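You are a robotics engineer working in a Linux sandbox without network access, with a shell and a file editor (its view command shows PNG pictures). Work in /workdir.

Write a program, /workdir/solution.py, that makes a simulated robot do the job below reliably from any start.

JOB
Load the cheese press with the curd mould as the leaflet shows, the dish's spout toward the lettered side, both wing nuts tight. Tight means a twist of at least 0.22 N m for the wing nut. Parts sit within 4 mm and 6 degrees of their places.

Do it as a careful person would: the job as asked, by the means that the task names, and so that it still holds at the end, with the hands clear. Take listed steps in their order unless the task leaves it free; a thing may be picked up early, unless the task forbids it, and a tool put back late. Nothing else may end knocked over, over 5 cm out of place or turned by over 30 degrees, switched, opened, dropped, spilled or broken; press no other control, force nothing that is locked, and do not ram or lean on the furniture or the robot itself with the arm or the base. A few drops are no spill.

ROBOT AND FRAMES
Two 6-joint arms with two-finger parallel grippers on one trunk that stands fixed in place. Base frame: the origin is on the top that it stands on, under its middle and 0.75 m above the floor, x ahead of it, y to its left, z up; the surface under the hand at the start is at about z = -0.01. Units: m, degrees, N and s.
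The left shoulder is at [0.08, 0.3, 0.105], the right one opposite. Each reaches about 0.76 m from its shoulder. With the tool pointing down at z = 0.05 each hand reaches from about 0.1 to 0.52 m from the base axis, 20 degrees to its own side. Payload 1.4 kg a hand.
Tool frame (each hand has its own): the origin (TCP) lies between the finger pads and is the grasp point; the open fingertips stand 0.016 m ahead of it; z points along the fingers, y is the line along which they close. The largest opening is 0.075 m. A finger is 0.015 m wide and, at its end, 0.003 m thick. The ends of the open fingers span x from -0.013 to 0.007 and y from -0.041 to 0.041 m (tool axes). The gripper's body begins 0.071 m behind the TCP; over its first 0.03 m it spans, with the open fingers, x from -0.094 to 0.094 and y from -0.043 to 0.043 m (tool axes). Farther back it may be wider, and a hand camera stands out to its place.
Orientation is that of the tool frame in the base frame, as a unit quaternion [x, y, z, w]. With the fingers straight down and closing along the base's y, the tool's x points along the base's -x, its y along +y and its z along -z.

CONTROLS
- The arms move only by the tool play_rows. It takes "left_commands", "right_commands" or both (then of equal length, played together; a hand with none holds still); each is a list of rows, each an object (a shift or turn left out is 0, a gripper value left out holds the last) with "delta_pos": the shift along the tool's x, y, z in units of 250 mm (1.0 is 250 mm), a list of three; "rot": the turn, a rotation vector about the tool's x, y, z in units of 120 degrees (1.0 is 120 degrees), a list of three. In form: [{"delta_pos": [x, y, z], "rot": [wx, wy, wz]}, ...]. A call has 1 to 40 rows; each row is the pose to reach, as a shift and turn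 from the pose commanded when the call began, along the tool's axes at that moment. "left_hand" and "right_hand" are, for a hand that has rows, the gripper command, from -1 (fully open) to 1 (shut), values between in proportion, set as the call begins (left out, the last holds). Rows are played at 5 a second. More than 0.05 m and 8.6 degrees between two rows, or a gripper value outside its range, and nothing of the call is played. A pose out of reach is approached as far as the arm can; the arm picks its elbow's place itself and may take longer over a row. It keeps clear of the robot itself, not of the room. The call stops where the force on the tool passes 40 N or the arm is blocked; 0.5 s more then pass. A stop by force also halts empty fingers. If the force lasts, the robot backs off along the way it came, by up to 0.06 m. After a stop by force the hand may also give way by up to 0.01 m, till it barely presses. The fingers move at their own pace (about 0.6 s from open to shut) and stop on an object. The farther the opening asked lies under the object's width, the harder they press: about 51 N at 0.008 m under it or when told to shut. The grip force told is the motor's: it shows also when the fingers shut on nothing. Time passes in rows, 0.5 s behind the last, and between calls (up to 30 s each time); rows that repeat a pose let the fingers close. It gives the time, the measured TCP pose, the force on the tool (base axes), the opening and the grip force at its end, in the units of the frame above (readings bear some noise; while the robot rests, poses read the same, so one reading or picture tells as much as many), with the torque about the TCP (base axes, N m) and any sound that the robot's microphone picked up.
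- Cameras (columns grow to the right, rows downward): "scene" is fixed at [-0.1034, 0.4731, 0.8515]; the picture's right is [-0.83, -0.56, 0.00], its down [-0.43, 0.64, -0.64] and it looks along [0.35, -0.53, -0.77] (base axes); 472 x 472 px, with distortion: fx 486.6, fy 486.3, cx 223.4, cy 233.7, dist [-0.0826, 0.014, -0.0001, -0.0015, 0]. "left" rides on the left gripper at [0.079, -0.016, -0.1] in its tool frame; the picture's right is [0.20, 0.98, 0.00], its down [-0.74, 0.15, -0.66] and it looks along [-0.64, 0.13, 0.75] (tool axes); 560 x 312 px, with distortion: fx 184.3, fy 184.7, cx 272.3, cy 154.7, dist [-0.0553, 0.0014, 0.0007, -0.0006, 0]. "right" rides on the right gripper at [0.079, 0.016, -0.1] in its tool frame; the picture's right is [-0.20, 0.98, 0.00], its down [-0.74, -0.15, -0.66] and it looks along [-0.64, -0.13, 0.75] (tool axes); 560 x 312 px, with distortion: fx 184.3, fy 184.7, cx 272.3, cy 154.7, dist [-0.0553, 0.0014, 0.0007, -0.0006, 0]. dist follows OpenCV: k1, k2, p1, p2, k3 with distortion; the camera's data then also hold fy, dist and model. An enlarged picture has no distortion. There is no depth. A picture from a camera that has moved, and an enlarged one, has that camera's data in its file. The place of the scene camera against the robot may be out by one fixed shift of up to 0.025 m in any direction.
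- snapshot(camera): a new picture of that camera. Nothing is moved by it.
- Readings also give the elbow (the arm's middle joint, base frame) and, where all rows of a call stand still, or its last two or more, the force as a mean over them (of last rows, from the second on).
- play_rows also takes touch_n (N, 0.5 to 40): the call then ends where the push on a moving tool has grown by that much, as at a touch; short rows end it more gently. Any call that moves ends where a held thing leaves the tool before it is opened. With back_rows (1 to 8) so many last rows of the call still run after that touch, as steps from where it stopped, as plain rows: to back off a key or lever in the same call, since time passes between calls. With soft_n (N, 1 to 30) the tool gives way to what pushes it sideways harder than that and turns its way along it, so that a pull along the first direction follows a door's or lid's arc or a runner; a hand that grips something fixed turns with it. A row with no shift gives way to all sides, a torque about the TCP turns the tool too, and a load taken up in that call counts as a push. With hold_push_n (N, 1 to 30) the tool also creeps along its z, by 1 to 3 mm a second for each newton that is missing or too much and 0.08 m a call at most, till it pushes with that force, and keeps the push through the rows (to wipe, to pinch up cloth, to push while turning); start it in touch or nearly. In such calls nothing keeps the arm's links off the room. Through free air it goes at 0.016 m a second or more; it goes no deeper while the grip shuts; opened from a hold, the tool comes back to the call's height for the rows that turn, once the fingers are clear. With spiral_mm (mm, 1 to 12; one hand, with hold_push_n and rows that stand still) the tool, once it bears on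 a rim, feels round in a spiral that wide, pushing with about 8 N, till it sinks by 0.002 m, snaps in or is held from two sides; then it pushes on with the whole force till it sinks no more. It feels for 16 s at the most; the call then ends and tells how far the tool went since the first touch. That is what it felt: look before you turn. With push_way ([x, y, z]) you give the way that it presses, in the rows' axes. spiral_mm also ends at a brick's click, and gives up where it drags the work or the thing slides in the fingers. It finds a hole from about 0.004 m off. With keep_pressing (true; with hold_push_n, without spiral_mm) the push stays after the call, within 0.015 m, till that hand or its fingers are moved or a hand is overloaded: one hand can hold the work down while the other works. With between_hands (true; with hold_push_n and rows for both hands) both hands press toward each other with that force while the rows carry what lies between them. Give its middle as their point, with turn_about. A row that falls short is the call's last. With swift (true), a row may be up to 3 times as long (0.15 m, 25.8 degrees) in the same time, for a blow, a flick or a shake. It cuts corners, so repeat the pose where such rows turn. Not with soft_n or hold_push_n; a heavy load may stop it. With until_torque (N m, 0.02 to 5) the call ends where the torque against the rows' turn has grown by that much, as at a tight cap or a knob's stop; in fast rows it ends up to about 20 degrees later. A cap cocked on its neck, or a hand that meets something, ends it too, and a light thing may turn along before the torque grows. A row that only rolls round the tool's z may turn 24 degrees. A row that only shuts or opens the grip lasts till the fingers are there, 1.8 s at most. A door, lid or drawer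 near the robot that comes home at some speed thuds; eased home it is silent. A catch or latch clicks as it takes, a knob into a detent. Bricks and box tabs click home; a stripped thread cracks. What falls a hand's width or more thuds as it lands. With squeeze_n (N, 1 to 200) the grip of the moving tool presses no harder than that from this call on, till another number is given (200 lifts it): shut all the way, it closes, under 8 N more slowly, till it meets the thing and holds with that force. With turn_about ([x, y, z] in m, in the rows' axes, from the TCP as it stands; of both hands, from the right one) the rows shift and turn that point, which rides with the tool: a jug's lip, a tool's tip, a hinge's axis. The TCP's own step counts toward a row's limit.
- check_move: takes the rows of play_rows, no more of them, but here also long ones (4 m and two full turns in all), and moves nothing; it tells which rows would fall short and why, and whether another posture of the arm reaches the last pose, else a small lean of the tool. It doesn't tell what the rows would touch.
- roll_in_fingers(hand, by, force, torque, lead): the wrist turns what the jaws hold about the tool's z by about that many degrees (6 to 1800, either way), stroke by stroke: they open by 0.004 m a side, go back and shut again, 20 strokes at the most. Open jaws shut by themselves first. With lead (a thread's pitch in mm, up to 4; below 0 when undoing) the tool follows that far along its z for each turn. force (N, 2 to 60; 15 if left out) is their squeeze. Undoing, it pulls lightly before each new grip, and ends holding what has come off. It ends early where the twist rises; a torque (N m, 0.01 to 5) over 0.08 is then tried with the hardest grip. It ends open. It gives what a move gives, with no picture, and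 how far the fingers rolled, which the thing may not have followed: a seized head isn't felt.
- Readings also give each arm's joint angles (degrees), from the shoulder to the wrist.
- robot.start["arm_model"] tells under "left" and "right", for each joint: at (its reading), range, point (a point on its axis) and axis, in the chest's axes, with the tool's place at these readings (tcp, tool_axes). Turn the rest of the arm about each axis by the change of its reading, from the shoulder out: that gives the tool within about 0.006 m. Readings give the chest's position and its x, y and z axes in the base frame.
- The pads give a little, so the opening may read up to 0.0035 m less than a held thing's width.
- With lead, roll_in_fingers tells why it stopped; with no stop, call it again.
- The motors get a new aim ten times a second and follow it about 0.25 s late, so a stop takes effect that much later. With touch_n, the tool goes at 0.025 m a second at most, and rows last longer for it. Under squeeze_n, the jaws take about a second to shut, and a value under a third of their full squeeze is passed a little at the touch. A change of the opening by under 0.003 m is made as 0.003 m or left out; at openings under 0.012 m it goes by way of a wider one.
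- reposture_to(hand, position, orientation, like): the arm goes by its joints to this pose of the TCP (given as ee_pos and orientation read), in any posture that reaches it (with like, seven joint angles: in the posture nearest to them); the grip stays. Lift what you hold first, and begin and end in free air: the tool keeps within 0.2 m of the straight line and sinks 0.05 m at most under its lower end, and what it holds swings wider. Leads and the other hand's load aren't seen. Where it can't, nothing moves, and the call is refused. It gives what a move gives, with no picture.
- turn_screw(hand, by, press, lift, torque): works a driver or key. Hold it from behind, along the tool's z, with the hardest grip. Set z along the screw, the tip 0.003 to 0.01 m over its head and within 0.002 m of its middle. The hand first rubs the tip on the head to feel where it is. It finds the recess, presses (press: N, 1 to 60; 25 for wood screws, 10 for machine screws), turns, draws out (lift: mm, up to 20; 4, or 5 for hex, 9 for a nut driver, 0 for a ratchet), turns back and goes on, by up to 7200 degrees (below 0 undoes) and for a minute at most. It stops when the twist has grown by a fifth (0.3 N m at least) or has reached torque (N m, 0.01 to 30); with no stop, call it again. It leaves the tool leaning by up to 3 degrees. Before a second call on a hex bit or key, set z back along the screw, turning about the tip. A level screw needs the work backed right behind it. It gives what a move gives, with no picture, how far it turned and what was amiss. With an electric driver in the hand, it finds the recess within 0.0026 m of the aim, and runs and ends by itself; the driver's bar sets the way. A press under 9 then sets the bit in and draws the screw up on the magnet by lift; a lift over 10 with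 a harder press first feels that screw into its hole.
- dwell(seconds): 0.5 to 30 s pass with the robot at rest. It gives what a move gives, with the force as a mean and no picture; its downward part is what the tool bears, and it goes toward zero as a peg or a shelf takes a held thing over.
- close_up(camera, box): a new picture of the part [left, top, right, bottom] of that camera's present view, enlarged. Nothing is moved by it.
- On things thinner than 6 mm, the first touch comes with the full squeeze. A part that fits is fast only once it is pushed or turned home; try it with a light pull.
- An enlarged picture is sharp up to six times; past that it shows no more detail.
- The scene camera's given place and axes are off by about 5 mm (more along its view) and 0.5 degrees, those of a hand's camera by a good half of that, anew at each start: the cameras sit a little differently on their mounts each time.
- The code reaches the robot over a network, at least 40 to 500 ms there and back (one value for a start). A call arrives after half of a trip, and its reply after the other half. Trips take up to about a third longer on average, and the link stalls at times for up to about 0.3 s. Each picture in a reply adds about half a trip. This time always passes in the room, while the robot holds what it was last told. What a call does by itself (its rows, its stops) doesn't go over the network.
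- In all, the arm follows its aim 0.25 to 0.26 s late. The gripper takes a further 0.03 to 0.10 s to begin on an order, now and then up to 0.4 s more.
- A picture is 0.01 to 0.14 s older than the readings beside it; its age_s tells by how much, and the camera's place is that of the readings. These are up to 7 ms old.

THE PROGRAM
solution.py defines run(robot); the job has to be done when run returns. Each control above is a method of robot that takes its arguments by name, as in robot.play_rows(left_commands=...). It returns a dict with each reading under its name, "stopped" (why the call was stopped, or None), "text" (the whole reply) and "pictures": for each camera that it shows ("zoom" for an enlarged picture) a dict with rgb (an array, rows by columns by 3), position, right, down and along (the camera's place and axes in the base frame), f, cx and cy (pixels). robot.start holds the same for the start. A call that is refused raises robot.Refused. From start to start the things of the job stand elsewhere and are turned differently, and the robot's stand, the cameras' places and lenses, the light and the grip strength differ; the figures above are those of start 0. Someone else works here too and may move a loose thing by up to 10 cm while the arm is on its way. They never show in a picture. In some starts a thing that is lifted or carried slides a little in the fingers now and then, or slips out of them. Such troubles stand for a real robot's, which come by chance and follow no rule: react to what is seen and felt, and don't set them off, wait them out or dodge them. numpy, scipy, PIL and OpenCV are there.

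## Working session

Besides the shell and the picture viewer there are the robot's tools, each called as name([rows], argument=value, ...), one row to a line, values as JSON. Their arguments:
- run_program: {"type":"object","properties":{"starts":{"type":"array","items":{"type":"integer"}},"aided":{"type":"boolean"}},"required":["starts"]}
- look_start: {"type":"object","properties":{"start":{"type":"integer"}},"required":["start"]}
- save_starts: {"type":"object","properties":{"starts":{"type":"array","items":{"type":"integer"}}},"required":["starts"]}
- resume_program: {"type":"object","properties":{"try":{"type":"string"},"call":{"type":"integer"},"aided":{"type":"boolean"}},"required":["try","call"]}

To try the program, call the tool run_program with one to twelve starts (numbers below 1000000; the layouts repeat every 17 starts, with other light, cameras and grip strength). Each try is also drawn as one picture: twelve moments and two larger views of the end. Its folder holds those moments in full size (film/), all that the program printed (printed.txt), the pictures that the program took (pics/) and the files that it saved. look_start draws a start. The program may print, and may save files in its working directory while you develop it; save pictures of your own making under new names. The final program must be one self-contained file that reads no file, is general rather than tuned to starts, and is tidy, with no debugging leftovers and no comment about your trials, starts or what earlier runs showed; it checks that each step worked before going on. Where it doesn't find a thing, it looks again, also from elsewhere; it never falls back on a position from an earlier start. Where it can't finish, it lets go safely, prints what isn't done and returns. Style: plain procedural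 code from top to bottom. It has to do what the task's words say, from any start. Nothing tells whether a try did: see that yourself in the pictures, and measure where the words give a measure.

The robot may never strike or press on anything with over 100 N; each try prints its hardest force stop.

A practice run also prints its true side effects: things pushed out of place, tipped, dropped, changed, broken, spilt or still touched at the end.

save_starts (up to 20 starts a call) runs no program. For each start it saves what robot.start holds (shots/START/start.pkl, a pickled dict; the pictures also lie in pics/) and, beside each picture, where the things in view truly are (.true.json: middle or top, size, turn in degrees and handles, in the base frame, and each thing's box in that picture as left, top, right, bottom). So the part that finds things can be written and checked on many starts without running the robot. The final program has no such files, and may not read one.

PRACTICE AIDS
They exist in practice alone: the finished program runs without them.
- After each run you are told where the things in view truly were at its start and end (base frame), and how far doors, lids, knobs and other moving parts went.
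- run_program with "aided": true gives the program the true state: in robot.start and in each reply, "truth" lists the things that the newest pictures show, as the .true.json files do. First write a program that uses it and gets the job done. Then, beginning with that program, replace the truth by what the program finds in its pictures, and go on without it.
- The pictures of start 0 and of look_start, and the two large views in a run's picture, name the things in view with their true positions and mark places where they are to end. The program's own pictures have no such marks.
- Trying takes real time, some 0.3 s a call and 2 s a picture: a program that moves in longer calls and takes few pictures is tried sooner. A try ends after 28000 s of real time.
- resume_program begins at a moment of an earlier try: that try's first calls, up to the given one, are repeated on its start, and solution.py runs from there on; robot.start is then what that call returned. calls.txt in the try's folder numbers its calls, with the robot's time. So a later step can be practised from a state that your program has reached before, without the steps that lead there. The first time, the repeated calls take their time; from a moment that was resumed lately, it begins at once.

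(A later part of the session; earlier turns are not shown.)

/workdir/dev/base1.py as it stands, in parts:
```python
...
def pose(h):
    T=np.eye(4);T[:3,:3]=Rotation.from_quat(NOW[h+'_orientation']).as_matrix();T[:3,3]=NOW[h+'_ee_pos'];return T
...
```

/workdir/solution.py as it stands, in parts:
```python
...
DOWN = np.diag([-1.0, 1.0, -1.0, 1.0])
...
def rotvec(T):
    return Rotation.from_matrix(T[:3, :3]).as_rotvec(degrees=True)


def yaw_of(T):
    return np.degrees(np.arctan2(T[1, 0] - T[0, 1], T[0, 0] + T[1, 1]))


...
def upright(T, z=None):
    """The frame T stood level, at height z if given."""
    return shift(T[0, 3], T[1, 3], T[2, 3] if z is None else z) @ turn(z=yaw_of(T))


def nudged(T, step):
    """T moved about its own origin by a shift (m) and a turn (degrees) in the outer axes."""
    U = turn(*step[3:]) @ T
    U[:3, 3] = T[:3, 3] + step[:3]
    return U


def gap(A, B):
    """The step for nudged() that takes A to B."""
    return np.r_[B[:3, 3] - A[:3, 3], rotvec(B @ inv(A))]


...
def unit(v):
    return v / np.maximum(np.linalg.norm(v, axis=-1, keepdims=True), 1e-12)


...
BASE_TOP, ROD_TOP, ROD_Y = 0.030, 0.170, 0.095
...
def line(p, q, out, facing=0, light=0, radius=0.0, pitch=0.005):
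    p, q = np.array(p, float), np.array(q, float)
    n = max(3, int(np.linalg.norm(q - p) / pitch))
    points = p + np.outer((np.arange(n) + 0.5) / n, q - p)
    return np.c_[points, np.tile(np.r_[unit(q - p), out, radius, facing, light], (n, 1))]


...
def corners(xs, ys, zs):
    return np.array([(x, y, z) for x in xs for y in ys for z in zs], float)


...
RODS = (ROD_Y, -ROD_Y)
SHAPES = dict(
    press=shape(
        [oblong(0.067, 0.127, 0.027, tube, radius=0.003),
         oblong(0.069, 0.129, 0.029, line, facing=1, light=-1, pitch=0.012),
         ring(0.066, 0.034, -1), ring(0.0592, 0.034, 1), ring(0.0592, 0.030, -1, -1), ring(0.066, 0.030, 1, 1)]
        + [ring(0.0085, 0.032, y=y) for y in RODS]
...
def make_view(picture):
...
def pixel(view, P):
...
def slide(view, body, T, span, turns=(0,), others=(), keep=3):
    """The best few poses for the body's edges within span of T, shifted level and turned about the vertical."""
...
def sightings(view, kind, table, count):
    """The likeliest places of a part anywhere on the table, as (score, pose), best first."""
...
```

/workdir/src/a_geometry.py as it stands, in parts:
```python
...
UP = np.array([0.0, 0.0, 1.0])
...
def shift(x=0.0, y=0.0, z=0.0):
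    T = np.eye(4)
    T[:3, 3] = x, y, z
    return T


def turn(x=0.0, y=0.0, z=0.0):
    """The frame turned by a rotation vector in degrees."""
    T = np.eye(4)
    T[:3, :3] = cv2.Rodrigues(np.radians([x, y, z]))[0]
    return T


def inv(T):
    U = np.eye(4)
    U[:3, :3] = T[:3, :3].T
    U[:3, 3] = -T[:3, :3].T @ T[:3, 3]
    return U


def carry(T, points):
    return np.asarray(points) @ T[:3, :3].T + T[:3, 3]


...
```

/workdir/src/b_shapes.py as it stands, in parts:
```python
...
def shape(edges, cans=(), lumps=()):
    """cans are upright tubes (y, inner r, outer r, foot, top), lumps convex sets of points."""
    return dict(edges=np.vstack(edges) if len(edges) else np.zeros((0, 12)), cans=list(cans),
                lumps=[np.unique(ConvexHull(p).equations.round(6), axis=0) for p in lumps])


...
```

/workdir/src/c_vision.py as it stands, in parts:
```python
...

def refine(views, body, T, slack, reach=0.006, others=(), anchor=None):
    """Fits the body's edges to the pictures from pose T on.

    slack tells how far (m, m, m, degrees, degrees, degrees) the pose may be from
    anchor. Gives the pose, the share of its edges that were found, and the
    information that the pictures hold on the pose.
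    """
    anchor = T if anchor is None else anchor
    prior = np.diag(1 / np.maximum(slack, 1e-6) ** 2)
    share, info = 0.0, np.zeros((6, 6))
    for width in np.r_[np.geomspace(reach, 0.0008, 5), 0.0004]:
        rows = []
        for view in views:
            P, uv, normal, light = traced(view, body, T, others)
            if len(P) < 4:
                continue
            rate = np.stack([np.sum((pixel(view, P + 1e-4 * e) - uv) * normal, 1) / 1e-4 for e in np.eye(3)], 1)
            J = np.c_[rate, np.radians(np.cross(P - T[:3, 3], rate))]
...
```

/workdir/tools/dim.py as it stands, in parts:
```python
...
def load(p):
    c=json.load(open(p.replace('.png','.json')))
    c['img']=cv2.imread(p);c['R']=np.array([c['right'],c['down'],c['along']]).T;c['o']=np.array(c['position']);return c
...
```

```bash
cd /workdir && cp src/d_kinematics.py dev/old_d_kinematics.py && cat > src/d_kinematics.py <<'E'
# ---------------------------------------------------------------- the arms' reach
# The world's frame is the scene camera's, with the table at z = 0. ERRORS holds
# what is known of the robot's place in it (x, y, z, yaw) and of the offsets of
# the twelve joint readings; every fit in a hand camera's picture improves it.

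HANDS = ('left', 'right')
ARMS = {}
ERRORS = {}


def learn_arms(start):
    """Takes the link lengths and joint ranges from the robot's own model."""
    offsets = [0.6, 0.6, 1.3, 3.0, 1.2, 2.2]
    ERRORS.update(mean=np.r_[0, 0, 0.005, np.zeros(13)],
                  cov=np.diag(np.r_[0.012, 0.012, 0.005, 0.5, offsets, offsets] ** 2))
    for hand, side, share in zip(HANDS, (1, -1), (slice(4, 10), slice(10, 16))):
        model = start['arm_model'][hand]
        point = np.array(model['point']) + start['chest position']
        tcp = np.array(model['tcp']) + start['chest position']
        axes, bend_axis = np.array(model['tool_axes']), np.array(model['axis'][5])
        wrist = point[5] + bend_axis * ((point[6] - point[5]) @ bend_axis)
        fore = point[4] - point[3]
        ARMS[hand] = dict(
            foot=point[0, :2], shoulder=(np.linalg.norm(point[1, :2] - point[0, :2]), point[1, 2]),
            upper=np.linalg.norm(point[3] - point[1]), fore=np.linalg.norm(fore),
            crank=np.degrees(np.arctan2(np.hypot(*fore[:2]), fore[2])) - model['at'][1] - model['at'][3],
            link=np.linalg.norm(wrist - point[4]), wrist=axes @ (wrist - tcp),
            range=np.array(model['range'])[[0, 1, 3, 4, 5, 6]].T, side=side, offsets=share)


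def links(hand, q):
    """The places of shoulder, elbow and both wrist joints, and the tool's pose, in the robot's frame."""
    arm = ARMS[hand]
    side, q = arm['side'], np.asarray(q, float)
    swing = np.radians(-side * q[..., :1])
    out = np.concatenate([np.cos(swing), np.sin(swing), 0 * swing], -1)
    places = [np.r_[arm['foot'], arm['shoulder'][1]] + arm['shoulder'][0] * out]
    slopes = np.cumsum(q[..., 1:4], -1) + (0, arm['crank'], 0)
    for k, length in enumerate((arm['upper'], arm['fore'], arm['link'])):
        slope = np.radians(slopes[..., k:k + 1])
        places.append(places[-1] + length * (out * np.sin(slope) + UP * np.cos(slope)))
    T = turns(2, -side * q[..., 0]) @ turns(1, slopes[..., 2]) @ turns(0, side * (90 - q[..., 4])) @ turns(2, -side * q[..., 5])
    T[..., :3, 3] = places[-1] - T[..., :3, :3] @ arm['wrist']
    return np.stack(places, -2), T


def joints(hand, T):
    """The joint angles for tool poses T in the robot's frame."""
    arm = ARMS[hand]
    W = T[..., :3, :3] @ arm['wrist'] + T[..., :3, 3]
    away = W[..., :2] - arm['foot']
    radius = np.linalg.norm(away, axis=-1)
    out = np.concatenate([away / radius[..., None], 0 * W[..., :1]], -1)
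    across = np.cross(UP, out)
    x, y, z = (T[..., :3, k] for k in range(3))
    pitch = np.arctan2(np.sum(z * out, -1), z[..., 2]) % (2 * np.pi)
    bend = np.arcsin(np.clip(np.sum(z * across, -1), -1, 1))
    roll = np.arctan2(np.sum(x * across, -1), np.sum(y * across, -1))
    r = radius - arm['link'] * np.sin(pitch) - arm['shoulder'][0]
    h = W[..., 2] - arm['link'] * np.cos(pitch) - arm['shoulder'][1]
    a, b = arm['upper'], arm['fore']
    stretch = (r * r + h * h - a * a - b * b) / (2 * a * b)
    elbow = np.arccos(np.clip(stretch, -1, 1))
    lift = np.arctan2(r, h) - np.arctan2(b * np.sin(elbow), a + b * np.cos(elbow))
    side, crank = arm['side'], np.radians(arm['crank'])
    return np.degrees(np.stack([-side * np.arctan2(out[..., 1], out[..., 0]), lift, elbow - crank,
                                pitch - lift - elbow + crank, np.pi / 2 + side * bend, -side * roll], -1))


def stand(errors=None):
    """The robot's frame in the world."""
    errors = ERRORS['mean'] if errors is None else errors
    return shift(*errors[:3]) @ turn(z=errors[3])


def tool(hand, q=None, errors=None):
    """Where the tool truly is in the world at the joint readings q (the present ones if left out)."""
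    errors = ERRORS['mean'] if errors is None else errors
    q = ARMS[hand]['q'] if q is None else q
    return stand(errors) @ links(hand, q + errors[ARMS[hand]['offsets']])[1]


def angles(hand, T):
    """The joint readings at which the tool is at the world poses T."""
    return joints(hand, inv(stand()) @ T) - ERRORS['mean'][ARMS[hand]['offsets']]


def spare(hand, q):
    """By how many degrees the joints stay within their ranges, and short of a stretched elbow."""
    low, high = ARMS[hand]['range']
    return np.minimum(q - low - (0, 0, 8, 0, 0, 0), high - q).min(-1)


def bearing(hand, p):
    away = np.asarray(p)[..., :2] - ARMS[hand]['foot'] - ERRORS['mean'][:2]
    return np.degrees(np.arctan2(away[..., 1], away[..., 0]))


def leaned(hand, T, about=None, room=3.0):
    """The joint readings for T, tipped outward about a point as far as the wrist needs to reach it."""
    about = T[:3, 3] if about is None else about
    way = turn(z=bearing(hand, carry(T, ARMS[hand]['wrist'])))
    q = angles(hand, shift(*about) @ way @ turns(1, -np.arange(0, 60.1, 0.5)) @ inv(way) @ shift(*-about) @ T)
    return q[np.argmax(np.minimum(spare(hand, q * (0, 1, 1, 1, 1, 0)), room))]


E
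python3 - <<'E'
p='/workdir/src/a_geometry.py';s=open(p).read()
s=s.replace('''def inv(T):''','''def turns(axis, degrees):
    """A frame for each of the angles, turned about the x, y or z axis (0, 1 or 2)."""
    a = np.radians(degrees)
    T = np.tile(np.eye(4), np.shape(a) + (1, 1))
    i, j = (axis + 1) % 3, (axis + 2) % 3
    T[..., i, i] = T[..., j, j] = np.cos(a)
    T[..., i, j], T[..., j, i] = -np.sin(a), np.sin(a)
    return T


def inv(T):''')
open(p,'w').write(s)
p='/workdir/src/c_vision.py';s=open(p).read()
s=s.replace('''def refine(views, body, T, slack, reach=0.006, others=(), anchor=None):
    """Fits the body's edges to the pictures from pose T on.

    slack tells how far (m, m, m, degrees, degrees, degrees) the pose may be from
    anchor. Gives the pose, the share of its edges that were found, and the
    information that the pictures hold on the pose.
    """
    anchor = T if anchor is None else anchor
    prior = np.diag(1 / np.maximum(slack, 1e-6) ** 2)
''','''def spread_of(across, up, tilt, yaw):
    """The covariance of a pose that may be off by so many m and degrees."""
    return np.diag(np.maximum([across, across, up, tilt, tilt, yaw], 1e-5) ** 2)


def refine(views, body, T, cov, reach=0.006, others=(), anchor=None):
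    """Fits the body's edges to the pictures from pose T on; cov tells how far it may be from anchor.

    Gives the pose, the share of its edges that were found, and the information
    that the pictures hold on the pose.
    """
    anchor = T if anchor is None else anchor
    prior = np.linalg.inv(cov)
''')
open(p,'w').write(s)
E
cat runs/005_start11/pics/*zoom.json | head -c 900; echo; cat runs/005_start11/pics/000_left.json; python3 - <<'E'
import pickle
s=pickle.load(open('/workdir/shots/0/start.pkl','rb'))
print({k:v for k,v in s['pictures']['left'].items() if k!='rgb'})
E
```

```text
{"position": [-0.2168, -0.4204, 0.8466], "right": [0.7009, -0.7133, 0.0], "down": [-0.5526, -0.543, -0.6322], "along": [0.451, 0.4431, -0.7748], "f": 1492.4, "cx": 168.4, "cy": 250.7, "age_s": 0.019}{"position": [0.3725, 0.0532, 0.3244], "right": [0.6476, -0.7016, 0.2971], "down": [-0.6844, -0.3644, 0.6315], "along": [-0.3348, -0.6123, -0.7162], "f": 269.0, "cx": 465.4, "cy": 275.6, "age_s": 0.029}{"position": [-0.2168, -0.4204, 0.8466], "right": [0.7009, -0.7133, 0.0], "down": [-0.5526, -0.543, -0.6322], "along": [0.451, 0.4431, -0.7748], "f": 1171.0, "cx": 150.1, "cy": 511.3, "age_s": 0.04}{"position": [0.2748, 0.2503, 0.3185], "right": [0.9713, -0.0495, 0.2327], "down": [-0.211, -0.6314, 0.7462], "along": [0.1099, -0.7739, -0.6238], "f": 263.7, "cx": 328.6, "cy": 214.6, "age_s": 0.029}{"position": [0.3123, 0.1954, 0.3095], "right": [0.9787, 0.0364, 0.2017], "down": [-0.138, -0.6107, 0
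{"position": [0.32, 0.2782, 0.2063], "right": [-0.2049, 0.9788, -0.0084], "down": [0.7422, 0.161, 0.6506], "along": [0.6381, 0.1271, -0.7594], "f": 184.3, "cx": 272.3, "cy": 154.7, "fy": 184.7, "dist": [-0.0553, 0.0014, 0.0007, -0.0006, 0], "model": "radial", "age_s": 0.022}{'position': array([0.3192, 0.2784, 0.2138]), 'right': array([-0.2052,  0.9786, -0.0092]), 'down': array([0.7438, 0.162 , 0.6484]), 'along': array([ 0.6361,  0.1262, -0.7612]), 'f': 184.3, 'cx': 272.3, 'cy': 154.7, 'fy': 184.7, 'dist': array([-0.0553,  0.0014,  0.0007, -0.0006,  0.    ]), 'model': 'radial', 'age_s': 0.027}
```

```bash
cd /workdir && cat > src/e_space.py <<'E'
# ---------------------------------------------------------------- room to move
# A solid is a frame and an upright prism in it: the half sides a and b of its
# plan, the radius by which that is rounded outward, and its height.

THINGS = {}
BULK = dict(  # x, y, z, a, b, radius, height
    press=[(0, 0, 0, 0.07, 0.13, 0, 0.034), (0, 0, 0, 0.012, 0.155, 0, 0.008)]
    + [(0, y, 0, 0, 0, 0.004, ROD_TOP) for y in RODS],
    dish=[(0, 0, 0, 0, 0, 0.058, 0.02), (0.073, 0, 0.011, 0.015, 0.011, 0, 0.009)],
    mould=[(0, 0, 0, 0, 0, 0.0425, 0.08)],
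    follower=[(0, 0, 0, 0, 0, 0.038, 0.008), (0, 0, 0, 0, 0, 0.011, 0.028)],
    block=[(0, 0, 0, 0, 0, 0.024, 0.05)],
    bar=[(0, 0, 0, 0.019, 0.12, 0, 0.018)],
    nut=[(0, 0, 0, 0, 0, 0.012, 0.013), (0, 0, 0.003, 0.0195, 0, 0.002, 0.0205)],
    leaflet=[(0, 0, 0, 0.004, 0.21, 0, 0.3)])


def kind_of(name):
    return name.split()[-1]


def beam(p, q, radius):
    """A round solid from p to q."""
    z = unit(np.subtract(q, p))
    x = unit(np.cross(z, (0.1, 1.0, 0.01)))
    T = shift(*p)
    T[:3, :3] = np.c_[x, np.cross(z, x), z]
    return T, 0, 0, radius, np.linalg.norm(np.subtract(q, p))


def arm_beams(hand, q=None):
    q = ARMS[hand]['q'] if q is None else q
    places = carry(stand(), links(hand, q + ERRORS['mean'][ARMS[hand]['offsets']])[0])
    ends = carry(tool(hand, q), [(-0.044, 0, -0.2), (-0.044, 0, -0.09), (-0.02, 0, -0.03), (-0.09, 0, -0.078),
                                 (0.005, 0, -0.078), (0.1, 0, -0.11)])
    return [beam(places[0], places[1], 0.045), beam(places[1] + 0.02 * UP, places[2], 0.05),
            beam(places[2], places[3], 0.045), beam(ends[0], ends[1], 0.04), beam(ends[1], ends[2], 0.05),
            beam(ends[3], ends[4], 0.045), beam(ends[1], ends[5], 0.015)]


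def fixtures():
    """The camera's pole and the arms' feet."""
    here = stand()
    found = [(here @ shift(z=-0.01), 0, 0, 0.058, 0.055), beam(*carry(here, [(0, 0, 0), (-0.01, 0, 0.12)]), 0.04),
             beam(*carry(here, [(0, 0, 0.05), (-0.1, 0, 0.6)]), 0.035)]
    for hand in HANDS:
        foot = here @ shift(*ARMS[hand]['foot'], -0.01)
        found += [(foot, 0.037, 0.1, 0, 0.028), (foot, 0, 0, 0.048, 0.15)]
    return found


def solids(hand=None, skip=()):
    """Everything that the hand must keep clear of, but for the things in skip."""
    found = fixtures() + [beam for other in HANDS if hand not in (None, other) for beam in arm_beams(other)]
    if 'table' not in skip:
        found.append((shift(z=-0.1), 2, 2, 0, 0.1))
    for name, T in THINGS.items():
        if name not in skip:
            found += [(T @ shift(*b[:3]), *b[3:]) for b in BULK[kind_of(name)]]
    return found


def distance(P, obstacles):
    """How far each of the points lies outside the solids."""
    result = np.full(P.shape[:-1], 1.0, np.float32)
    P = P.astype(np.float32)
    for T, a, b, radius, height in obstacles:
        U = inv(T).astype(np.float32)
        x, y, z = (P @ U[k, :3] + U[k, 3] for k in range(3))
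        x, y = np.abs(x) - a, np.abs(y) - b
        side = np.hypot(np.maximum(x, 0), np.maximum(y, 0)) + np.minimum(np.maximum(x, y), 0) - radius
        end = np.maximum(-z, z - height)
        result = np.minimum(result, np.hypot(np.maximum(side, 0), np.maximum(end, 0)) + np.minimum(np.maximum(side, end), 0))
    return result


def finger_balls(opening):
    half = [(0.0005, 0.0015, 0.012, 0.004), (0.002, 0.002, 0.002, 0.005), (-0.009, 0.001, 0.001, 0.005),
            (0.001, 0.003, -0.013, 0.007), (-0.02, 0.002, -0.014, 0.006), (-0.002, 0.006, -0.031, 0.01),
            (-0.033, 0.003, -0.031, 0.008), (-0.006, 0.011, -0.052, 0.014), (-0.05, 0.003, -0.049, 0.01),
            (-0.075, 0.003, -0.058, 0.01)]
    return np.array([(x, s * (opening / 2 + y), z, r) for x, y, z, r in half for s in (1, -1)])


def body_balls(hand):
    eye = ARMS[hand]['mount'][:3, 3]
    return np.array([(x, y, -0.077, 0.014) for x in np.linspace(-0.082, -0.005, 5) for y in (-0.031, -0.01, 0.01, 0.031)]
                    + [(-0.045, 0, z, 0.033) for z in (-0.11, -0.14, -0.17)]
                    + [(x, eye[1] * (x + 0.02) / 0.1, -0.113, 0.012) for x in (-0.005, 0.015, 0.035, 0.055, 0.072)]
                    + [(0.088, eye[1], -0.11, 0.02)])


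def skin(kind, T):
    """Points, as balls without a radius, all over a part at pose T."""
    points = []
    for x, y, z, a, b, radius, height in BULK[kind]:
        plan = np.array([(u, v) for u in np.linspace(-a - radius, a + radius, int((a + radius) / 0.011) + 2)
                         for v in np.linspace(-b - radius, b + radius, int((b + radius) / 0.011) + 2)])
        core = np.clip(plan, (-a, -b), (a, b))
        plan = core + unit(plan - core) * np.minimum(np.linalg.norm(plan - core, axis=1, keepdims=True), radius)
        points += [np.c_[plan + (x, y), np.full(len(plan), h)] for h in np.linspace(z, z + height, int(height / 0.04) + 2)]
    points = carry(T, np.vstack(points))
    return np.c_[points, np.zeros(len(points))]


def ball_room(T, balls, obstacles):
    """For each tool pose T, the least room that the balls riding on it leave."""
    P = balls[:, :3] @ np.swapaxes(T[..., :3, :3], -1, -2) + T[..., None, :3, 3]
    return (distance(P, obstacles) - balls[:, 3]).min(-1)


def arm_room(hand, q, obstacles):
    """For each row of joint readings, the least room around the gripper's body and the arm's links."""
    places = carry(stand(), links(hand, q + ERRORS['mean'][ARMS[hand]['offsets']])[0])
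    shoulder, elbow, wrist, bend = (places[..., k:k + 1, :] for k in range(4))
    T, balls = tool(hand, q), body_balls(hand)
    motor = bend + 0.06 * unit(np.cross(T[..., None, :3, 2], np.cross(bend - wrist, wrist - elbow)))
    on_links = np.concatenate([elbow + (wrist - elbow) * np.linspace(0, 1, 6)[:, None], bend, motor], -2)
    P = balls[:, :3] @ np.swapaxes(T[..., :3, :3], -1, -2) + T[..., None, :3, 3]
    upper = elbow - shoulder
    nearest = shoulder + upper * np.clip(np.sum((P - shoulder) * upper, -1) / ARMS[hand]['upper'] ** 2, 0, 1)[..., None]
    own = np.linalg.norm(P - nearest, axis=-1) - balls[:, 3] - 0.04
    return np.min([ball_room(T, balls, obstacles), own.min(-1), distance(on_links, obstacles).min(-1) - 0.038], 0)


def paced(hand, path, pace):
    """The path of joint angles with steps put in, so that none is longer than pace times a plain row."""
    rows = [path[0]]
    for a, b in zip(path, path[1:]):
        T = links(hand, np.linspace(a, b, 5))[1]
        shifts = np.linalg.norm(np.diff(T[:, :3, 3], axis=0), axis=1)
        turned = np.degrees(np.linalg.norm(np.diff(T[:, :3, :3], axis=0), axis=(1, 2))) / np.sqrt(2)
        count = 4 * max(shifts.max() / 0.03, turned.max() / 5.4, np.abs(b - a).max() / 32) / pace
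        rows += list(np.linspace(a, b, max(1, int(np.ceil(count))) + 1)[1:])
    return np.array(rows)


def route(hand, goal, margin=0.025):
    """The shortest of some ways to the joint readings goal that keep clear of everything, or None."""
    arm = ARMS[hand]
    balls, skip = finger_balls(arm['opening']), ()
    if arm['load']:
        balls, skip = np.vstack([balls, skin(kind_of(arm['load']), arm['hold'])]), (arm['load'],)
    obstacles = solids(hand, skip)

    def room(q):
        return np.minimum(ball_room(tool(hand, q), balls, obstacles), arm_room(hand, q, obstacles))

    def displaced(q, height, outward=0.0):
        T = tool(hand, q)
        way = turn(z=bearing(hand, T[:3, 3]))[:3, 0]
        return leaned(hand, shift(*(outward * way + max(height - T[2, 3], 0) * UP)) @ T)

    ends = np.array([arm['q'], goal])
    ways = [ends]
    for height in np.arange(tool(hand, ends)[:, 2, 3].min() + 0.03, 0.36, 0.03):
        first, last = (displaced(q, height) for q in ends)
        ways += [[ends[0], first, goal], [ends[0], last, goal], [ends[0], first, last, goal]]
        for outward in (-0.14, -0.07, 0.07):
            a, b = (displaced(first + (last - first) * share, height, outward) for share in (0.2, 0.8))
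            ways += [[ends[0], first, a, b, last, goal], [ends[0], a, b, goal]]
    ways = [paced(hand, np.array(way), 0.6) for way in ways if spare(hand, np.array(way)[1:-1]).min(initial=9) > 2]
    at_ends, best, most = room(ends) - 0.002, None, -0.6 * margin
    for way in sorted(ways, key=len):
        steps = np.arange(len(way))
        need = np.minimum(np.minimum(at_ends[0] + 0.002 * steps, at_ends[1] + 0.002 * steps[::-1]), margin)
        over = np.min(room(way) - need)
        if over > most:
            best, most = way[1:], over
        if over >= 0:
            break
    return best


E
cat > src/f_robot.py <<'E'
# ---------------------------------------------------------------- moving

NOW = {}
FRICTION = np.array([0.5, 0.85, 0.95, 0.9, 0.65, 0.65])  # degrees by which a joint trails its aim
WIDEST = 0.075


class Trouble(Exception):
    """A step can't be done."""


def note(reply):
    NOW.update(reply)
    for hand in HANDS:
        T = shift(*NOW[hand + '_ee_pos'])
        T[:3, :3] = Rotation.from_quat(NOW[hand + '_orientation']).as_matrix()
        ARMS[hand].update(q=joints(hand, T), opening=NOW[hand + '_opening'])
    return reply


def loosen(hand, degrees):
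    """Lets the joints' offsets drift a little, as they do with posture and load."""
    k = np.arange(16)[ARMS[hand]['offsets']]
    ERRORS['cov'][k, k] += (degrees * np.array([0.5, 0.5, 0.7, 1, 1, 1])) ** 2


def play(robot, hand, aims, **how):
    """Plays joint aims as rows; False if the robot stopped short."""
    arm = ARMS[hand]
    for first in range(0, len(aims), 40):
        part = aims[first:first + 40]
        steps = inv(links(hand, arm['aim'])[1]) @ links(hand, part)[1]
        rows = [dict(delta_pos=(T[:3, 3] / 0.25).tolist(), rot=(rotvec(T) / 120).tolist()) for T in steps]
        before = arm['q']
        reply = note(robot.play_rows(**{hand + '_commands': rows}, **how))
        loosen(hand, min(0.06 * np.sqrt(np.abs(arm['q'] - before).max()), 0.4))
        if reply['stopped']:
            arm['aim'] = arm['q'] + arm['lead']
            return False
        arm['aim'] = part[-1]
    return True


def drive(robot, hand, path, pace=1.0, free=True, **how):
    """Takes the arm through a path of joint readings, each joint's aim leading it by its friction.

    In free air, what it then still trails by is taken for sag and made up for from there on.
    """
    arm = ARMS[hand]
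    q = paced(hand, np.vstack([arm['q'], path]), pace)
    aims = [arm['aim']]
    for step, goal in zip(np.diff(q, axis=0), q[1:]):
        arm['lead'] = np.clip(arm['lead'] + 12 * step, -FRICTION, FRICTION)
        aims.append(np.clip(goal + arm['lead'] + arm['sag'], arm['range'][0] + 1.2, arm['range'][1] - 1.2))
    done = play(robot, hand, paced(hand, np.array(aims + aims[-1:]), 1.5)[1:], **how)
    if done and free:
        arm['sag'] = np.clip(arm['aim'] - arm['q'] - arm['lead'], -2.5, 2.5)
    return done


def glide(robot, hand, T, pace=0.4, **how):
    """Moves the tool to T in a straight line."""
    here = tool(hand)
    step = gap(here, T)
    count = int(np.linalg.norm(step[:3]) / 0.012 + np.linalg.norm(step[3:]) / 5) + 1
    path = [leaned(hand, nudged(here, step * k / count), room=2.0) for k in range(1, count + 1)]
    return drive(robot, hand, path, pace, **how)


def settle(robot, hand, T, within=0.001, point=(0, 0, 0.01), tries=8):
    """Corrects the tool's pose till a point that rides on it is within so much of its place; gives the miss."""
    for attempt in range(tries + 1):
        goal = tool(hand, leaned(hand, T, carry(T, point), 2.0))
        miss = carry(tool(hand), point) - carry(goal, point)
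        off = np.linalg.norm(miss * (1, 1, 0.5))
        if attempt == tries or off < within and np.linalg.norm(gap(tool(hand), goal)[3:]) < 0.4 + 600 * within:
            break
        if not glide(robot, hand, goal):
            break
    return off


def jaws(robot, hand, opening, squeeze=200):
    how = {hand + '_hand': float(np.clip(1 - 2 * opening / WIDEST, -1, 1)), 'squeeze_n': squeeze}
    play(robot, hand, np.tile(ARMS[hand]['aim'], (3, 1)), **how)


def travel(robot, hand, goal, margin=0.025):
    """Goes to the joint readings goal by a clear way, with the other arm out of it."""
    other = HANDS[1 - HANDS.index(hand)]
    if not ARMS[other]['parked'] and goal is not ARMS[hand]['rest']:
        park(robot, other)
    way = route(hand, goal, margin)
    if way is None:
        raise Trouble(f'there is no clear way for the {hand} arm')
    ARMS[hand]['parked'] = False
    return drive(robot, hand, way, 0.8 if ARMS[hand]['load'] else 1.3)


def park(robot, hand):
    if not ARMS[hand]['parked']:
        ARMS[hand]['parked'] = travel(robot, hand, ARMS[hand]['rest'])


def wake(robot):
    """Sets up what is kept of the robot."""
    learn_arms(robot.start)
    note(robot.start)
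    THINGS.clear()
    for hand, arm in ARMS.items():
        arm.update(aim=arm['q'], lead=np.zeros(6), sag=np.zeros(6), load=None, hold=None, parked=False)
    learn_cameras(robot.start)


E
cat > src/g_looking.py <<'E'
# ---------------------------------------------------------------- looking

CAMERAS = {}


def fingers(opening):
    """The two fingers' edges and bodies in the tool's frame."""
    edges, lumps = [], []
    for s in (1, -1):
        outer = [(0.007, s * (opening / 2 + y), z) for y, z in
                 ((0.0015, 0.014), (0.0042, -0.003), (0.0087, -0.02), (0.0165, -0.038), (0.0229, -0.054))]
        inner = [(x, s * (opening / 2 + y), z) for x, y, z in
                 ((-0.0035, -0.0006, 0.014), (-0.0202, -0.0004, -0.005), (-0.0379, 0.0008, -0.025))]
        for chain, out in ((outer, (0, s, 0)), (inner, (0, -s, 0))):
            edges += [line(p, q, out, light=1, pitch=0.002) for p, q in zip(chain, chain[1:])]
        edges.append(line((0.0045, s * opening / 2, 0.016), (0.0045, s * (opening / 2 + 0.0015), 0.016), (0, 0, 1), light=1))
        lumps.append(np.array([(x, s * (opening / 2 + y), z) for x, y, z in (
            (0.0075, -0.001, 0.0168), (0.0075, 0.003, 0.0168), (-0.0045, -0.001, 0.0168), (-0.0045, 0.003, 0.0168),
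            (-0.07, -0.001, -0.058), (0.0075, 0.001, -0.06), (0.0075, 0.024, -0.06), (-0.07, 0.01, -0.058))]))
    return shape(edges), shape([], lumps=lumps + [corners((-0.1, 0.007), (-0.065, 0.065), (-0.09, -0.058))])


def learn_cameras(start):
    """Keeps the lenses, and finds from the fingers in its picture how each hand camera sits on its mount."""
    for camera, picture in start['pictures'].items():
        CAMERAS[camera] = make_view(picture)
    for hand, arm in ARMS.items():
        view = dict(CAMERAS[hand], T=inv(links(hand, arm['q'])[1]) @ CAMERAS[hand]['T'])
        seen = refine([view], fingers(arm['opening'])[0], np.eye(4), spread_of(0.003, 0.003, 0.3, 0.3), 0.008)[0]
        arm['mount'] = inv(seen) @ view['T']


def posed(camera, view=None):
    """The view (the camera's whole one if left out) with its place in the world and what covers it."""
    view = dict(view or CAMERAS[camera], camera=camera)
    if camera == 'scene':
        cover = fixtures() + [b for hand in HANDS for b in arm_beams(hand)]
        return dict(view, T=CAMERAS['scene']['T'],
                    cover=[(shape([], [(0, 0, r, 0, height)]), T) for T, a, _, r, height in cover if a == 0])
    T = tool(camera)
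    return dict(view, T=T @ ARMS[camera]['mount'], cover=[(fingers(ARMS[camera]['opening'])[1], T)])


def snapshot(robot, camera):
    return posed(camera, make_view(note(robot.snapshot(camera=camera))['pictures'][camera]))


def close_up(robot, camera, points, pad=0.0):
    """An enlarged picture of the points and of what lies within pad of them."""
    view = posed(camera)
    size = np.array(view['lab'].shape[1::-1])
    uv = pixel(view, np.vstack([points + pad * k for k in np.vstack([np.eye(3), -np.eye(3)])]))
    low, high = np.clip(uv.min(0) - 3, 0, size), np.clip(uv.max(0) + 3, 0, size)
    half = size / 2 * np.clip(np.max((high - low) / size), 1 / 6, 1)
    middle = np.clip((low + high) / 2, half, size - half)
    box = [int(round(v)) for v in np.r_[middle - half, middle + half]]
    return posed(camera, make_view(note(robot.close_up(camera=camera, box=box))['pictures']['zoom']))


def hiders(name):
    """The other things, as they may stand in front of this one."""
    for hand, arm in ARMS.items():
        if arm['load']:
            THINGS[arm['load']] = tool(hand) @ arm['hold']
    return [(SHAPES[kind_of(other)], T) for other, T in THINGS.items() if other != name and kind_of(other) in SHAPES]


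def sway(hand, T):
    """How each of the robot's errors would displace a thing at T in the hand's pictures."""
    here = tool(hand)
    return np.stack([gap(T, here @ inv(tool(hand, errors=ERRORS['mean'] + step)) @ T) / 1e-3
                     for step in 1e-3 * np.eye(16)], 1)


def best_fit(view, body, T, cov, others=(), turned=(0,)):
    """The best fit of the body around T; it is searched for first if it may be far off."""
    span = 2.5 * np.sqrt(max(cov[0, 0], cov[1, 1]))
    seeds = [T] + (slide(view, body, T, span, turned, others, 2 + len(turned) // 10) if span > 0.005 else [])
    fits = [refine([view], body, seed, cov, np.clip(span, 0.003, 0.008), others, T) for seed in seeds]
    return max(fits, key=lambda fit: fit[1])


def adopt(hand, T, fit, info, slack):
    """Shares the step from T to its fit between the robot's errors and the thing; gives the thing's pose."""
    H, P = sway(hand, T), ERRORS['cov']
    seen = inv(tool(hand)) @ fit
    weight = np.linalg.inv(H @ P @ H.T + slack)
    ERRORS['mean'] = ERRORS['mean'] + P @ H.T @ weight @ gap(T, fit)
    ERRORS['cov'] = P - P @ H.T @ (weight - weight @ np.linalg.solve(weight + info, weight)) @ H @ P
    return tool(hand) @ seen


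def seeming(hand, T, slack):
    """How far from T a thing may seem to be, if it may truly be off by slack."""
    H = sway(hand, T)
    return H @ ERRORS['cov'] @ H.T + slack


def sight_press(robot, hand, view=None):
    """Corrects the arm's errors by a look at the press; False if that doesn't show."""
    T, body, slack = THINGS['press'], SHAPES['press'], spread_of(0.0002, 0.0002, 0.1, 0.05)
    for _ in range(3):
        cov = seeming(hand, T, slack)
        doubt = np.sqrt(cov[0, 0] + cov[1, 1])
        view = posed(hand, view) if view else close_up(robot, hand, carry(T, body['edges'][::5, :3]), 2 * doubt)
        fit, share, info = best_fit(view, body, T, cov, hiders('press'), (-4, 0, 4) if doubt > 0.01 else (0,))
        if share < 0.3:
            return False
        adopt(hand, T, fit, info, slack)
        if doubt < 0.008:
            break
        loosen(hand, 0.5)
    return True


def vantage(hand, points, distances=(0.2, 0.26, 0.32), avoid=()):
    """Joint readings, near the present ones but not near those in avoid, from which the hand's camera sees the points."""
    arm, middle = ARMS[hand], points.mean(0)
    aims = [shift(*(-arm['mount'][:3, 3] - d * unit(np.array([-0.42, 0, 1])))) for d in distances]
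    T = shift(*middle) @ turns(2, np.arange(0, 360, 15.0))[:, None, None] @ DOWN \
        @ turns(1, np.arange(-10, 46, 10.0))[:, None] @ np.array(aims)
    q = angles(hand, T.reshape(-1, 4, 4))
    q = q[spare(hand, q) > 4]
    T, obstacles = tool(hand, q), solids(hand)
    room = np.minimum(arm_room(hand, q, obstacles), ball_room(T, finger_balls(WIDEST), obstacles))
    eyes = T @ arm['mount']
    slope = unit(eyes[:, :3, 3] - middle)[:, 2]
    cost = np.abs(q - arm['q']).max(1) / 150 + 3 * np.linalg.norm(eyes[:, :3, 3] - middle, axis=1) + 2 * (1 - slope)
    cost += 40 * np.maximum(0.045 - room, 0) + sum(2 * np.exp(-(np.abs(q - a).max(1) / 35) ** 2) for a in avoid)
    for k in np.argsort(cost):
        if room[k] > 0.025 and route(hand, q[k]) is not None:
            return q[k]
    raise Trouble(f'the {hand} hand has no place to look from')


E
cat > tools/build.sh <<'E'
#!/bin/sh
# build.sh [dev files]: src without its run part, plus the dev files; without arguments the final program
cd /workdir
if [ $# -eq 0 ]; then cat src/*.py > solution.py; else cat src/[a-y]_*.py "$@" > solution.py; fi
python3 -m pyflakes solution.py 2>/dev/null | head; python3 -c "import ast;ast.parse(open('solution.py').read())"
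E
chmod +x tools/build.sh; cat dev/e3.py
```

```text
def run(robot):
    note(robot.start);learn_arms(robot.start)
    sc=make_view(robot.start['pictures']['scene'])
    B=sightings(sc,'press',-0.005,1)[0][1]
    rng=np.random.default_rng(1)
    box=np.vstack([corners((-.08,.08),(-.14,.14),(0.03,)),corners((0,),RODS,(.17,))])
    zoom(robot,'scene',sc,carry(B,box))
    for h in HANDS:
        if np.linalg.norm(B[:2,3]-ARMS[h]['foot'])>0.45: continue
        v0=make_view(robot.start['pictures'][h]);mount=inv(pose(h))@v0['T'] if h=='left' or True else None
        home=pose(h)
        move(robot,h,leaned(h,shift(*home[:2,3],0.22)@upright(home@DOWN,0)@shift()@inv(shift(*home[:2,3],0))@DOWN if False else shift(z=0.1)@home))
        got=[]
        while len(got)<16:
            p=B[:3,3]+np.r_[rng.uniform(-.15,.08),rng.uniform(-.22,.22),rng.uniform(.215,.24)]
            T=leaned(h,shift(*p)@turn(z=bearing(h,p)+rng.uniform(-105,105))@turn(*rng.normal(0,4,2))@DOWN,room=4)
            if spare(h,T).min()<3 or 180-tilt_of(T)>25 or np.linalg.norm(p[:2]-ARMS[h]['foot'])<.2: continue
            v=dict(v0,T=T@mount)
            if in_picture(v,pixel(v,carry(B,box))).sum()<4 or not in_picture(v,pixel(v,B[:3,3])): continue
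            got.append(T)
        got.sort(key=lambda T:joints(h,T)[0][5])
        for k,T in enumerate(got):
            r=move(robot,h,T);e0=gap(T,pose(h))
            r=move(robot,h,T)
            print(h,e0*[1e3,1e3,1e3,1,1,1],gap(T,pose(h))*[1e3,1e3,1e3,1,1,1],r['stopped'],[l for l in r['text'].split('\n') if 'reach' in l])
            v=dict(v0,T=pose(h)@mount)
            zoom(robot,h,v,carry(B,box),20)
            if k%3==0: zoom(robot,'scene',sc,carry(pose(h),corners((-.1,.1),(-.07,.07),(.02,-.2))))
        move(robot,h,leaned(h,shift(z=0.1)@home))
    save()
```

```bash
cd /workdir && cat > dev/log.py <<'E'
import pickle,time,traceback
np.set_printoptions(precision=4,suppress=True,linewidth=200)
LOGF=open('log.txt','w')
def log(*a): print('[%6.1f]'%NOW.get('time',0),*a,file=LOGF,flush=True)
def mm(g): return (np.asarray(g)*[1e3,1e3,1e3,1,1,1][:len(g)]).round(1)
VIEWS=[]
def keep(tag,view,**more):
    VIEWS.append(dict(more,tag=tag,n=NPIC[0],view={k:v for k,v in view.items() if k not in('lab','rgb')},rgb=(view['rgb']*255).round().astype(np.uint8),things=dict(THINGS),errors=dict(ERRORS),arms={h:dict(a) for h,a in ARMS.items()},truth=NOW.get('truth')))
NPIC=[0]
def save(): pickle.dump(VIEWS,open('views.pkl','wb'))
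E
cat > dev/e6.py <<'E'
def rest(robot):
    for hand, arm in ARMS.items():
        drive(robot, hand, [leaned(hand, shift(z=z) @ tool(hand)) for z in (0.03, 0.06, 0.09, 0.12)], 1.3)
        arm['rest'] = leaned(hand, stand() @ shift(*arm['foot']) @ turn(z=110 * arm['side']) @ shift(0.24, 0, 0.24) @ DOWN, room=6)
        park(robot, hand)
def run(robot):
    wake(robot)
    for h in HANDS: log(h,'mount',mm(ARMS[h]['mount'][:3,3]))
    keep('start',posed('scene'))
    rest(robot)
    v=snapshot(robot,'scene');keep('parked',v)
    best=None
    for kind,n in (('press',2),('dish',3),('mould',3),('follower',2),('block',3),('bar',3),('nut',4)):
        for sc,T in sightings(v,kind,0,n):
            z=close_up(robot,'scene',skin(kind,T)[:,:3],0.02);keep(kind,z,T=T,score=sc)
            if kind=='press':
                f=best_fit(z,SHAPES[kind],T,spread_of(.006,.012,.3,3))
                log('press',sc,mm(f[0][:3,3]),yaw_of(f[0]),f[1])
                if best is None or f[1]>best[1]:best=f
        if kind=='press':
            CAMERAS['scene']['T']=shift(z=-best[0][2,3])@CAMERAS['scene']['T'];THINGS['press']=upright(best[0],0);v=posed('scene',v)
    P=THINGS['press'];THINGS['leaflet']=shift(P[0,3]+.22,P[1,3])@turn(y=28)
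    rng=np.random.default_rng(0)
    try:
      for h in HANDS:
        if np.linalg.norm(P[:2,3]-ARMS[h]['foot'])>.5: continue
        av=[]
        for k in range(3):
            t=time.time();q=vantage(h,skin('press',P)[:,:3],(.26,.32),av);av.append(q);t1=time.time()
            ok=travel(robot,h,q);log(h,'travel',ok,q.round(0),(ARMS[h]['q']-q).round(2),'t %.1f %.1f'%(t1-t,time.time()-t1))
            ok=sight_press(robot,h);log(ok,ERRORS['mean'].round(3),np.sqrt(np.diag(ERRORS['cov'])).round(3))
        for k in range(3):
            T=tool(h,leaned(h,shift(*rng.normal(0,.015,3))@tool(h),room=5))
            e=[]
            for i in range(6):
                glide(robot,h,T);e.append(mm(gap(T,tool(h))))
            log('settle',[round(float(np.linalg.norm(x[:3])),1) for x in e],[round(float(np.linalg.norm(x[3:])),1) for x in e],ARMS[h]['sag'].round(2))
            glide(robot,h,shift(z=-.008)@tool(h));log(' down',mm(gap(shift(z=-.008)@T,tool(h)))-e[-1])
        park(robot,h)
    except Exception: log(traceback.format_exc())
    save()
E
tools/build.sh dev/log.py dev/e6.py; cat > tools/fake.py <<'E'
"""A kinematic stand-in for the robot, to catch plain errors before a try."""
import pickle,sys,numpy as np
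from scipy.spatial.transform import Rotation as R
class Fake:
    class Refused(Exception): pass
    def __init__(s,n):
        s.start=pickle.load(open(f'/workdir/shots/{n}/start.pkl','rb'));s.now=dict(s.start);s.n=0
    def play_rows(s,**k):
        for h in('left','right'):
            rows=k.get(h+'_commands')
            if not rows: continue
            assert len(rows)<=40
            r0=R.from_quat(s.now[h+'_orientation']);p0=np.array(s.now[h+'_ee_pos']);pp,pr=np.zeros(3),R.identity()
            for row in rows:
                p=np.array(row['delta_pos'])*.25;r=R.from_rotvec(np.array(row['rot'])*120,degrees=True)
                assert np.linalg.norm(p-pp)<.05 and np.degrees((pr.inv()*r).magnitude())<8.6,(p-pp,np.degrees((pr.inv()*r).magnitude()))
                pp,pr=p,r
            s.now[h+'_ee_pos']=p0+r0.apply(p);s.now[h+'_orientation']=(r0*r).as_quat()
            if h+'_hand' in k: s.now[h+'_opening']=(1-k[h+'_hand'])/2*.075
        s.n+=1;return dict(s.now)
    def snapshot(s,camera): return dict(s.now)
    def close_up(s,camera,box): return dict(s.now,pictures=dict(zoom=s.start['pictures'][camera]))
if __name__=='__main__':
    import os;os.chdir('/tmp');g={};exec(compile(open('/workdir/solution.py').read(),'solution.py','exec'),g);g['run'](Fake(int(sys.argv[1])))
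E
time python3 tools/fake.py 11; cat /tmp/log.txt | cut -c1-220
```

```text
[   0.0] left mount [ 78.6 -15.9 -99.5]
[   0.0] right mount [ 79.2  17.4 -98. ]
[   0.0] press 1.1680653095245361 [299.3  22.1 -12.4] -0.23689146855146528 0.6616079086600495
[   0.0] press 0.4633740484714508 [359.4 841.4  -8.5] -34.81602084960908 0.24348905845506336
[   0.0] left travel True [20.  3. 92. 82. 60. 96.] [ 1.   1.7 -1.9 -0.  -1.3  1.3] t 0.0 0.0
[   0.0] False [0.    0.    0.005 0.    0.    0.    0.    0.    0.    0.    0.    0.    0.    0.    0.    0.   ] [0.012 0.012 0.005 0.5   0.673 0.673 1.369 3.062 1.347 2.283 0.643 0.643 1.339 3.035 1.285 2.248]
[   0.0] left travel True [53. 14. 81. 81. 99. 68.] [-0.   0.  -0.   0.   1.3 -1.3] t 0.0 0.0
[   0.0] False [0.    0.    0.005 0.    0.    0.    0.    0.    0.    0.    0.    0.    0.    0.    0.    0.   ] [0.012 0.012 0.005 0.5   0.701 0.701 1.395 3.086 1.401 2.316 0.643 0.643 1.339 3.035 1.285 2.248]
[   0.0] left travel True [ 84.  20.  93.  74. 129. -78.] [ 0.   0.   1.9  0.   0.  -0. ] t 0.1 0.1
[   0.0] False [0.    0.    0.005 0.    0.    0.    0.    0.    0.    0.    0.    0.    0.    0.    0.    0.   ] [0.012 0.012 0.005 0.5   0.753 0.753 1.447 3.135 1.505 2.38  0.643 0.643 1.339 3.035 1.285 2.248]
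[   0.0] settle [10.0, 9.9, 10.0, 10.1, 10.1, 11.1] [1.0, 1.0, 1.0, 1.0, 1.0, 0.9] [-0.5  -0.85 -0.95  0.9  -0.24  0.45]
[   0.0]  down [0. 0. 0. 0. 0. 0.]
[   0.0] settle [10.8, 13.4, 14.0, 13.9, 14.0, 13.9] [0.8, 1.2, 1.3, 1.4, 1.3, 1.4] [-0.5  -0.85 -0.95  0.9   0.65 -0.65]
[   0.0]  down [0. 0. 0. 0. 0. 0.]
[   0.0] settle [14.6, 14.2, 14.3, 12.9, 12.7, 13.3] [1.5, 1.4, 1.4, 1.3, 1.4, 1.5] [-0.5  -0.85  0.95  0.9   0.65 -0.65]
[   0.0]  down [-1.1  8.7 -6.8  1.8  0.3  0. ]
[   0.0] right travel True [ 28.   6.  89.  78.  61. 105.] [ 1.   1.7 -1.9 -0.  -1.3  1.3] t 0.0 0.0
[   0.0] False [0.    0.    0.005 0.    0.    0.    0.    0.    0.    0.    0.    0.    0.    0.    0.    0.   ] [0.012 0.012 0.005 0.5   0.853 0.853 1.552 3.235 1.705 2.511 0.677 0.677 1.372 3.065 1.353 2.287]
[   0.0] right travel True [56. 21. 72. 81. 98. 55.] [-0.   0.  -0.   1.8  1.3 -1.3] t 0.0 0.1
[   0.0] False [0.    0.    0.005 0.    0.    0.    0.    0.    0.    0.    0.    0.    0.    0.    0.    0.   ] [0.012 0.012 0.005 0.5   0.853 0.853 1.552 3.235 1.705 2.511 0.706 0.706 1.4   3.091 1.411 2.322]
[   0.0] right travel True [ 49.  22.  70.  78.  86. -25.] [-1.  -1.7  1.9 -1.8 -1.3 -0. ] t 0.1 0.1
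[   0.0] False [0.    0.    0.005 0.    0.    0.    0.    0.    0.    0.    0.    0.    0.    0.    0.    0.   ] [0.012 0.012 0.005 0.5   0.853 0.853 1.552 3.235 1.705 2.511 0.733 0.733 1.428 3.116 1.467 2.356]
[   0.0] settle [3.2, 3.2, 3.2, 3.2, 3.2, 3.2] [1.1, 1.2, 1.1, 1.2, 1.1, 1.2] [ 0.5   0.85 -0.95  0.9   0.65  0.65]
[   0.0]  down [0. 0. 0. 0. 0. 0.]
[   0.0] settle [2.8, 2.8, 2.8, 2.8, 2.8, 2.8] [1.1, 1.1, 1.1, 1.1, 1.1, 1.1] [ 0.5   0.85 -0.95  0.9   0.65  0.65]
[   0.0]  down [0. 0. 0. 0. 0. 0.]
[   0.0] settle [2.6, 2.6, 2.6, 2.6, 2.6, 2.6] [1.1, 1.2, 1.1, 1.2, 1.1, 1.2] [ 0.5   0.85 -0.95  0.9   0.65  0.65]
[   0.0]  down [ 0.   0.  -4.3 -0.7  0.5  0. ]
real	0m4.762s
user	0m4.632s
sys	0m0.265s
```

run_program(starts=[0,1,3], aided=true)

```text
start 0: the program ran to its end; ended at 150 s after 83 calls; force stops 0; side effects: none; picture: runs/008_start0/film.png
truly, at the start (base frame, m): whey dish middle [0.312, 0.274, 0.0], turned -94.0 degrees; curd mould middle [0.341, 0.089, 0.03], turned -20.0 degrees; follower plate middle [0.294, -0.221, 0.004], turned -179.0 degrees; pressure block middle [0.182, -0.227, 0.015], turned 88.0 degrees; press bar middle [0.294, -0.397, -0.001], turned -66.0 degrees; wing nut middle [0.372, -0.166, 0.002], turned 91.0 degrees; wing nut middle [0.414, -0.288, 0.002], turned 56.0 degrees; cheese press leaflet middle [0.563, -0.078, 0.123], turned -85.0 degrees
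truly, at the end (base frame, m): whey dish middle [0.312, 0.274, 0.0], turned -94.0 degrees; curd mould middle [0.341, 0.089, 0.03], turned -20.0 degrees; follower plate middle [0.294, -0.221, 0.004], turned -179.0 degrees; pressure block middle [0.182, -0.227, 0.015], turned 88.0 degrees; press bar middle [0.294, -0.397, -0.001], turned -66.0 degrees; wing nut middle [0.372, -0.166, 0.002], turned 91.0 degrees; wing nut middle [0.414, -0.288, 0.002], turned 56.0 degrees

start 1: the program ran to its end; ended at 89 s after 53 calls; force stops 0; side effects: none; picture: runs/008_start1/film.png
truly, at the start (base frame, m): whey dish middle [0.192, 0.458, 0.009], turned 132.0 degrees; curd mould middle [0.208, 0.275, 0.039], turned 108.0 degrees; follower plate middle [0.412, 0.059, 0.013], turned 13.0 degrees; pressure block middle [0.138, -0.126, 0.024], turned -136.0 degrees; press bar middle [0.431, -0.197, 0.008], turned 6.0 degrees; wing nut middle [0.443, 0.232, 0.011], turned -82.0 degrees; wing nut middle [0.606, -0.011, 0.011], turned -149.0 degrees; cheese press leaflet middle [0.653, 0.266, 0.132], turned -97.0 degrees
truly, at the end (base frame, m): whey dish middle [0.192, 0.458, 0.009], turned 132.0 degrees; curd mould middle [0.208, 0.275, 0.039], turned 108.0 degrees; follower plate middle [0.412, 0.059, 0.013], turned 13.0 degrees; pressure block middle [0.138, -0.126, 0.024], turned -136.0 degrees; press bar middle [0.431, -0.197, 0.008], turned 6.0 degrees; wing nut middle [0.443, 0.232, 0.011], turned -82.0 degrees; wing nut middle [0.606, -0.011, 0.011], turned -149.0 degrees

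start 3: the program ran to its end; ended at 110 s after 54 calls; force stops 0; side effects: none; picture: runs/008_start3/film.png
truly, at the start (base frame, m): whey dish middle [0.345, 0.063, 0.008], turned -79.0 degrees; curd mould middle [0.397, -0.259, 0.038], turned -1.0 degrees; follower plate middle [0.423, -0.554, 0.012], turned -107.0 degrees; pressure block middle [0.381, -0.451, 0.023], turned 60.0 degrees; press bar middle [0.029, -0.546, 0.007], turned -89.0 degrees; wing nut middle [0.367, -0.7, 0.01], turned 50.0 degrees; wing nut middle [0.182, -0.682, 0.01], turned 103.0 degrees
truly, at the end (base frame, m): whey dish middle [0.345, 0.063, 0.008], turned -79.0 degrees; curd mould middle [0.397, -0.259, 0.038], turned -1.0 degrees; follower plate middle [0.423, -0.554, 0.012], turned -107.0 degrees; pressure block middle [0.381, -0.451, 0.023], turned 60.0 degrees; press bar middle [0.029, -0.546, 0.007], turned -89.0 degrees; wing nut middle [0.367, -0.7, 0.01], turned 50.0 degrees; wing nut middle [0.182, -0.682, 0.01], turned 103.0 degrees
```

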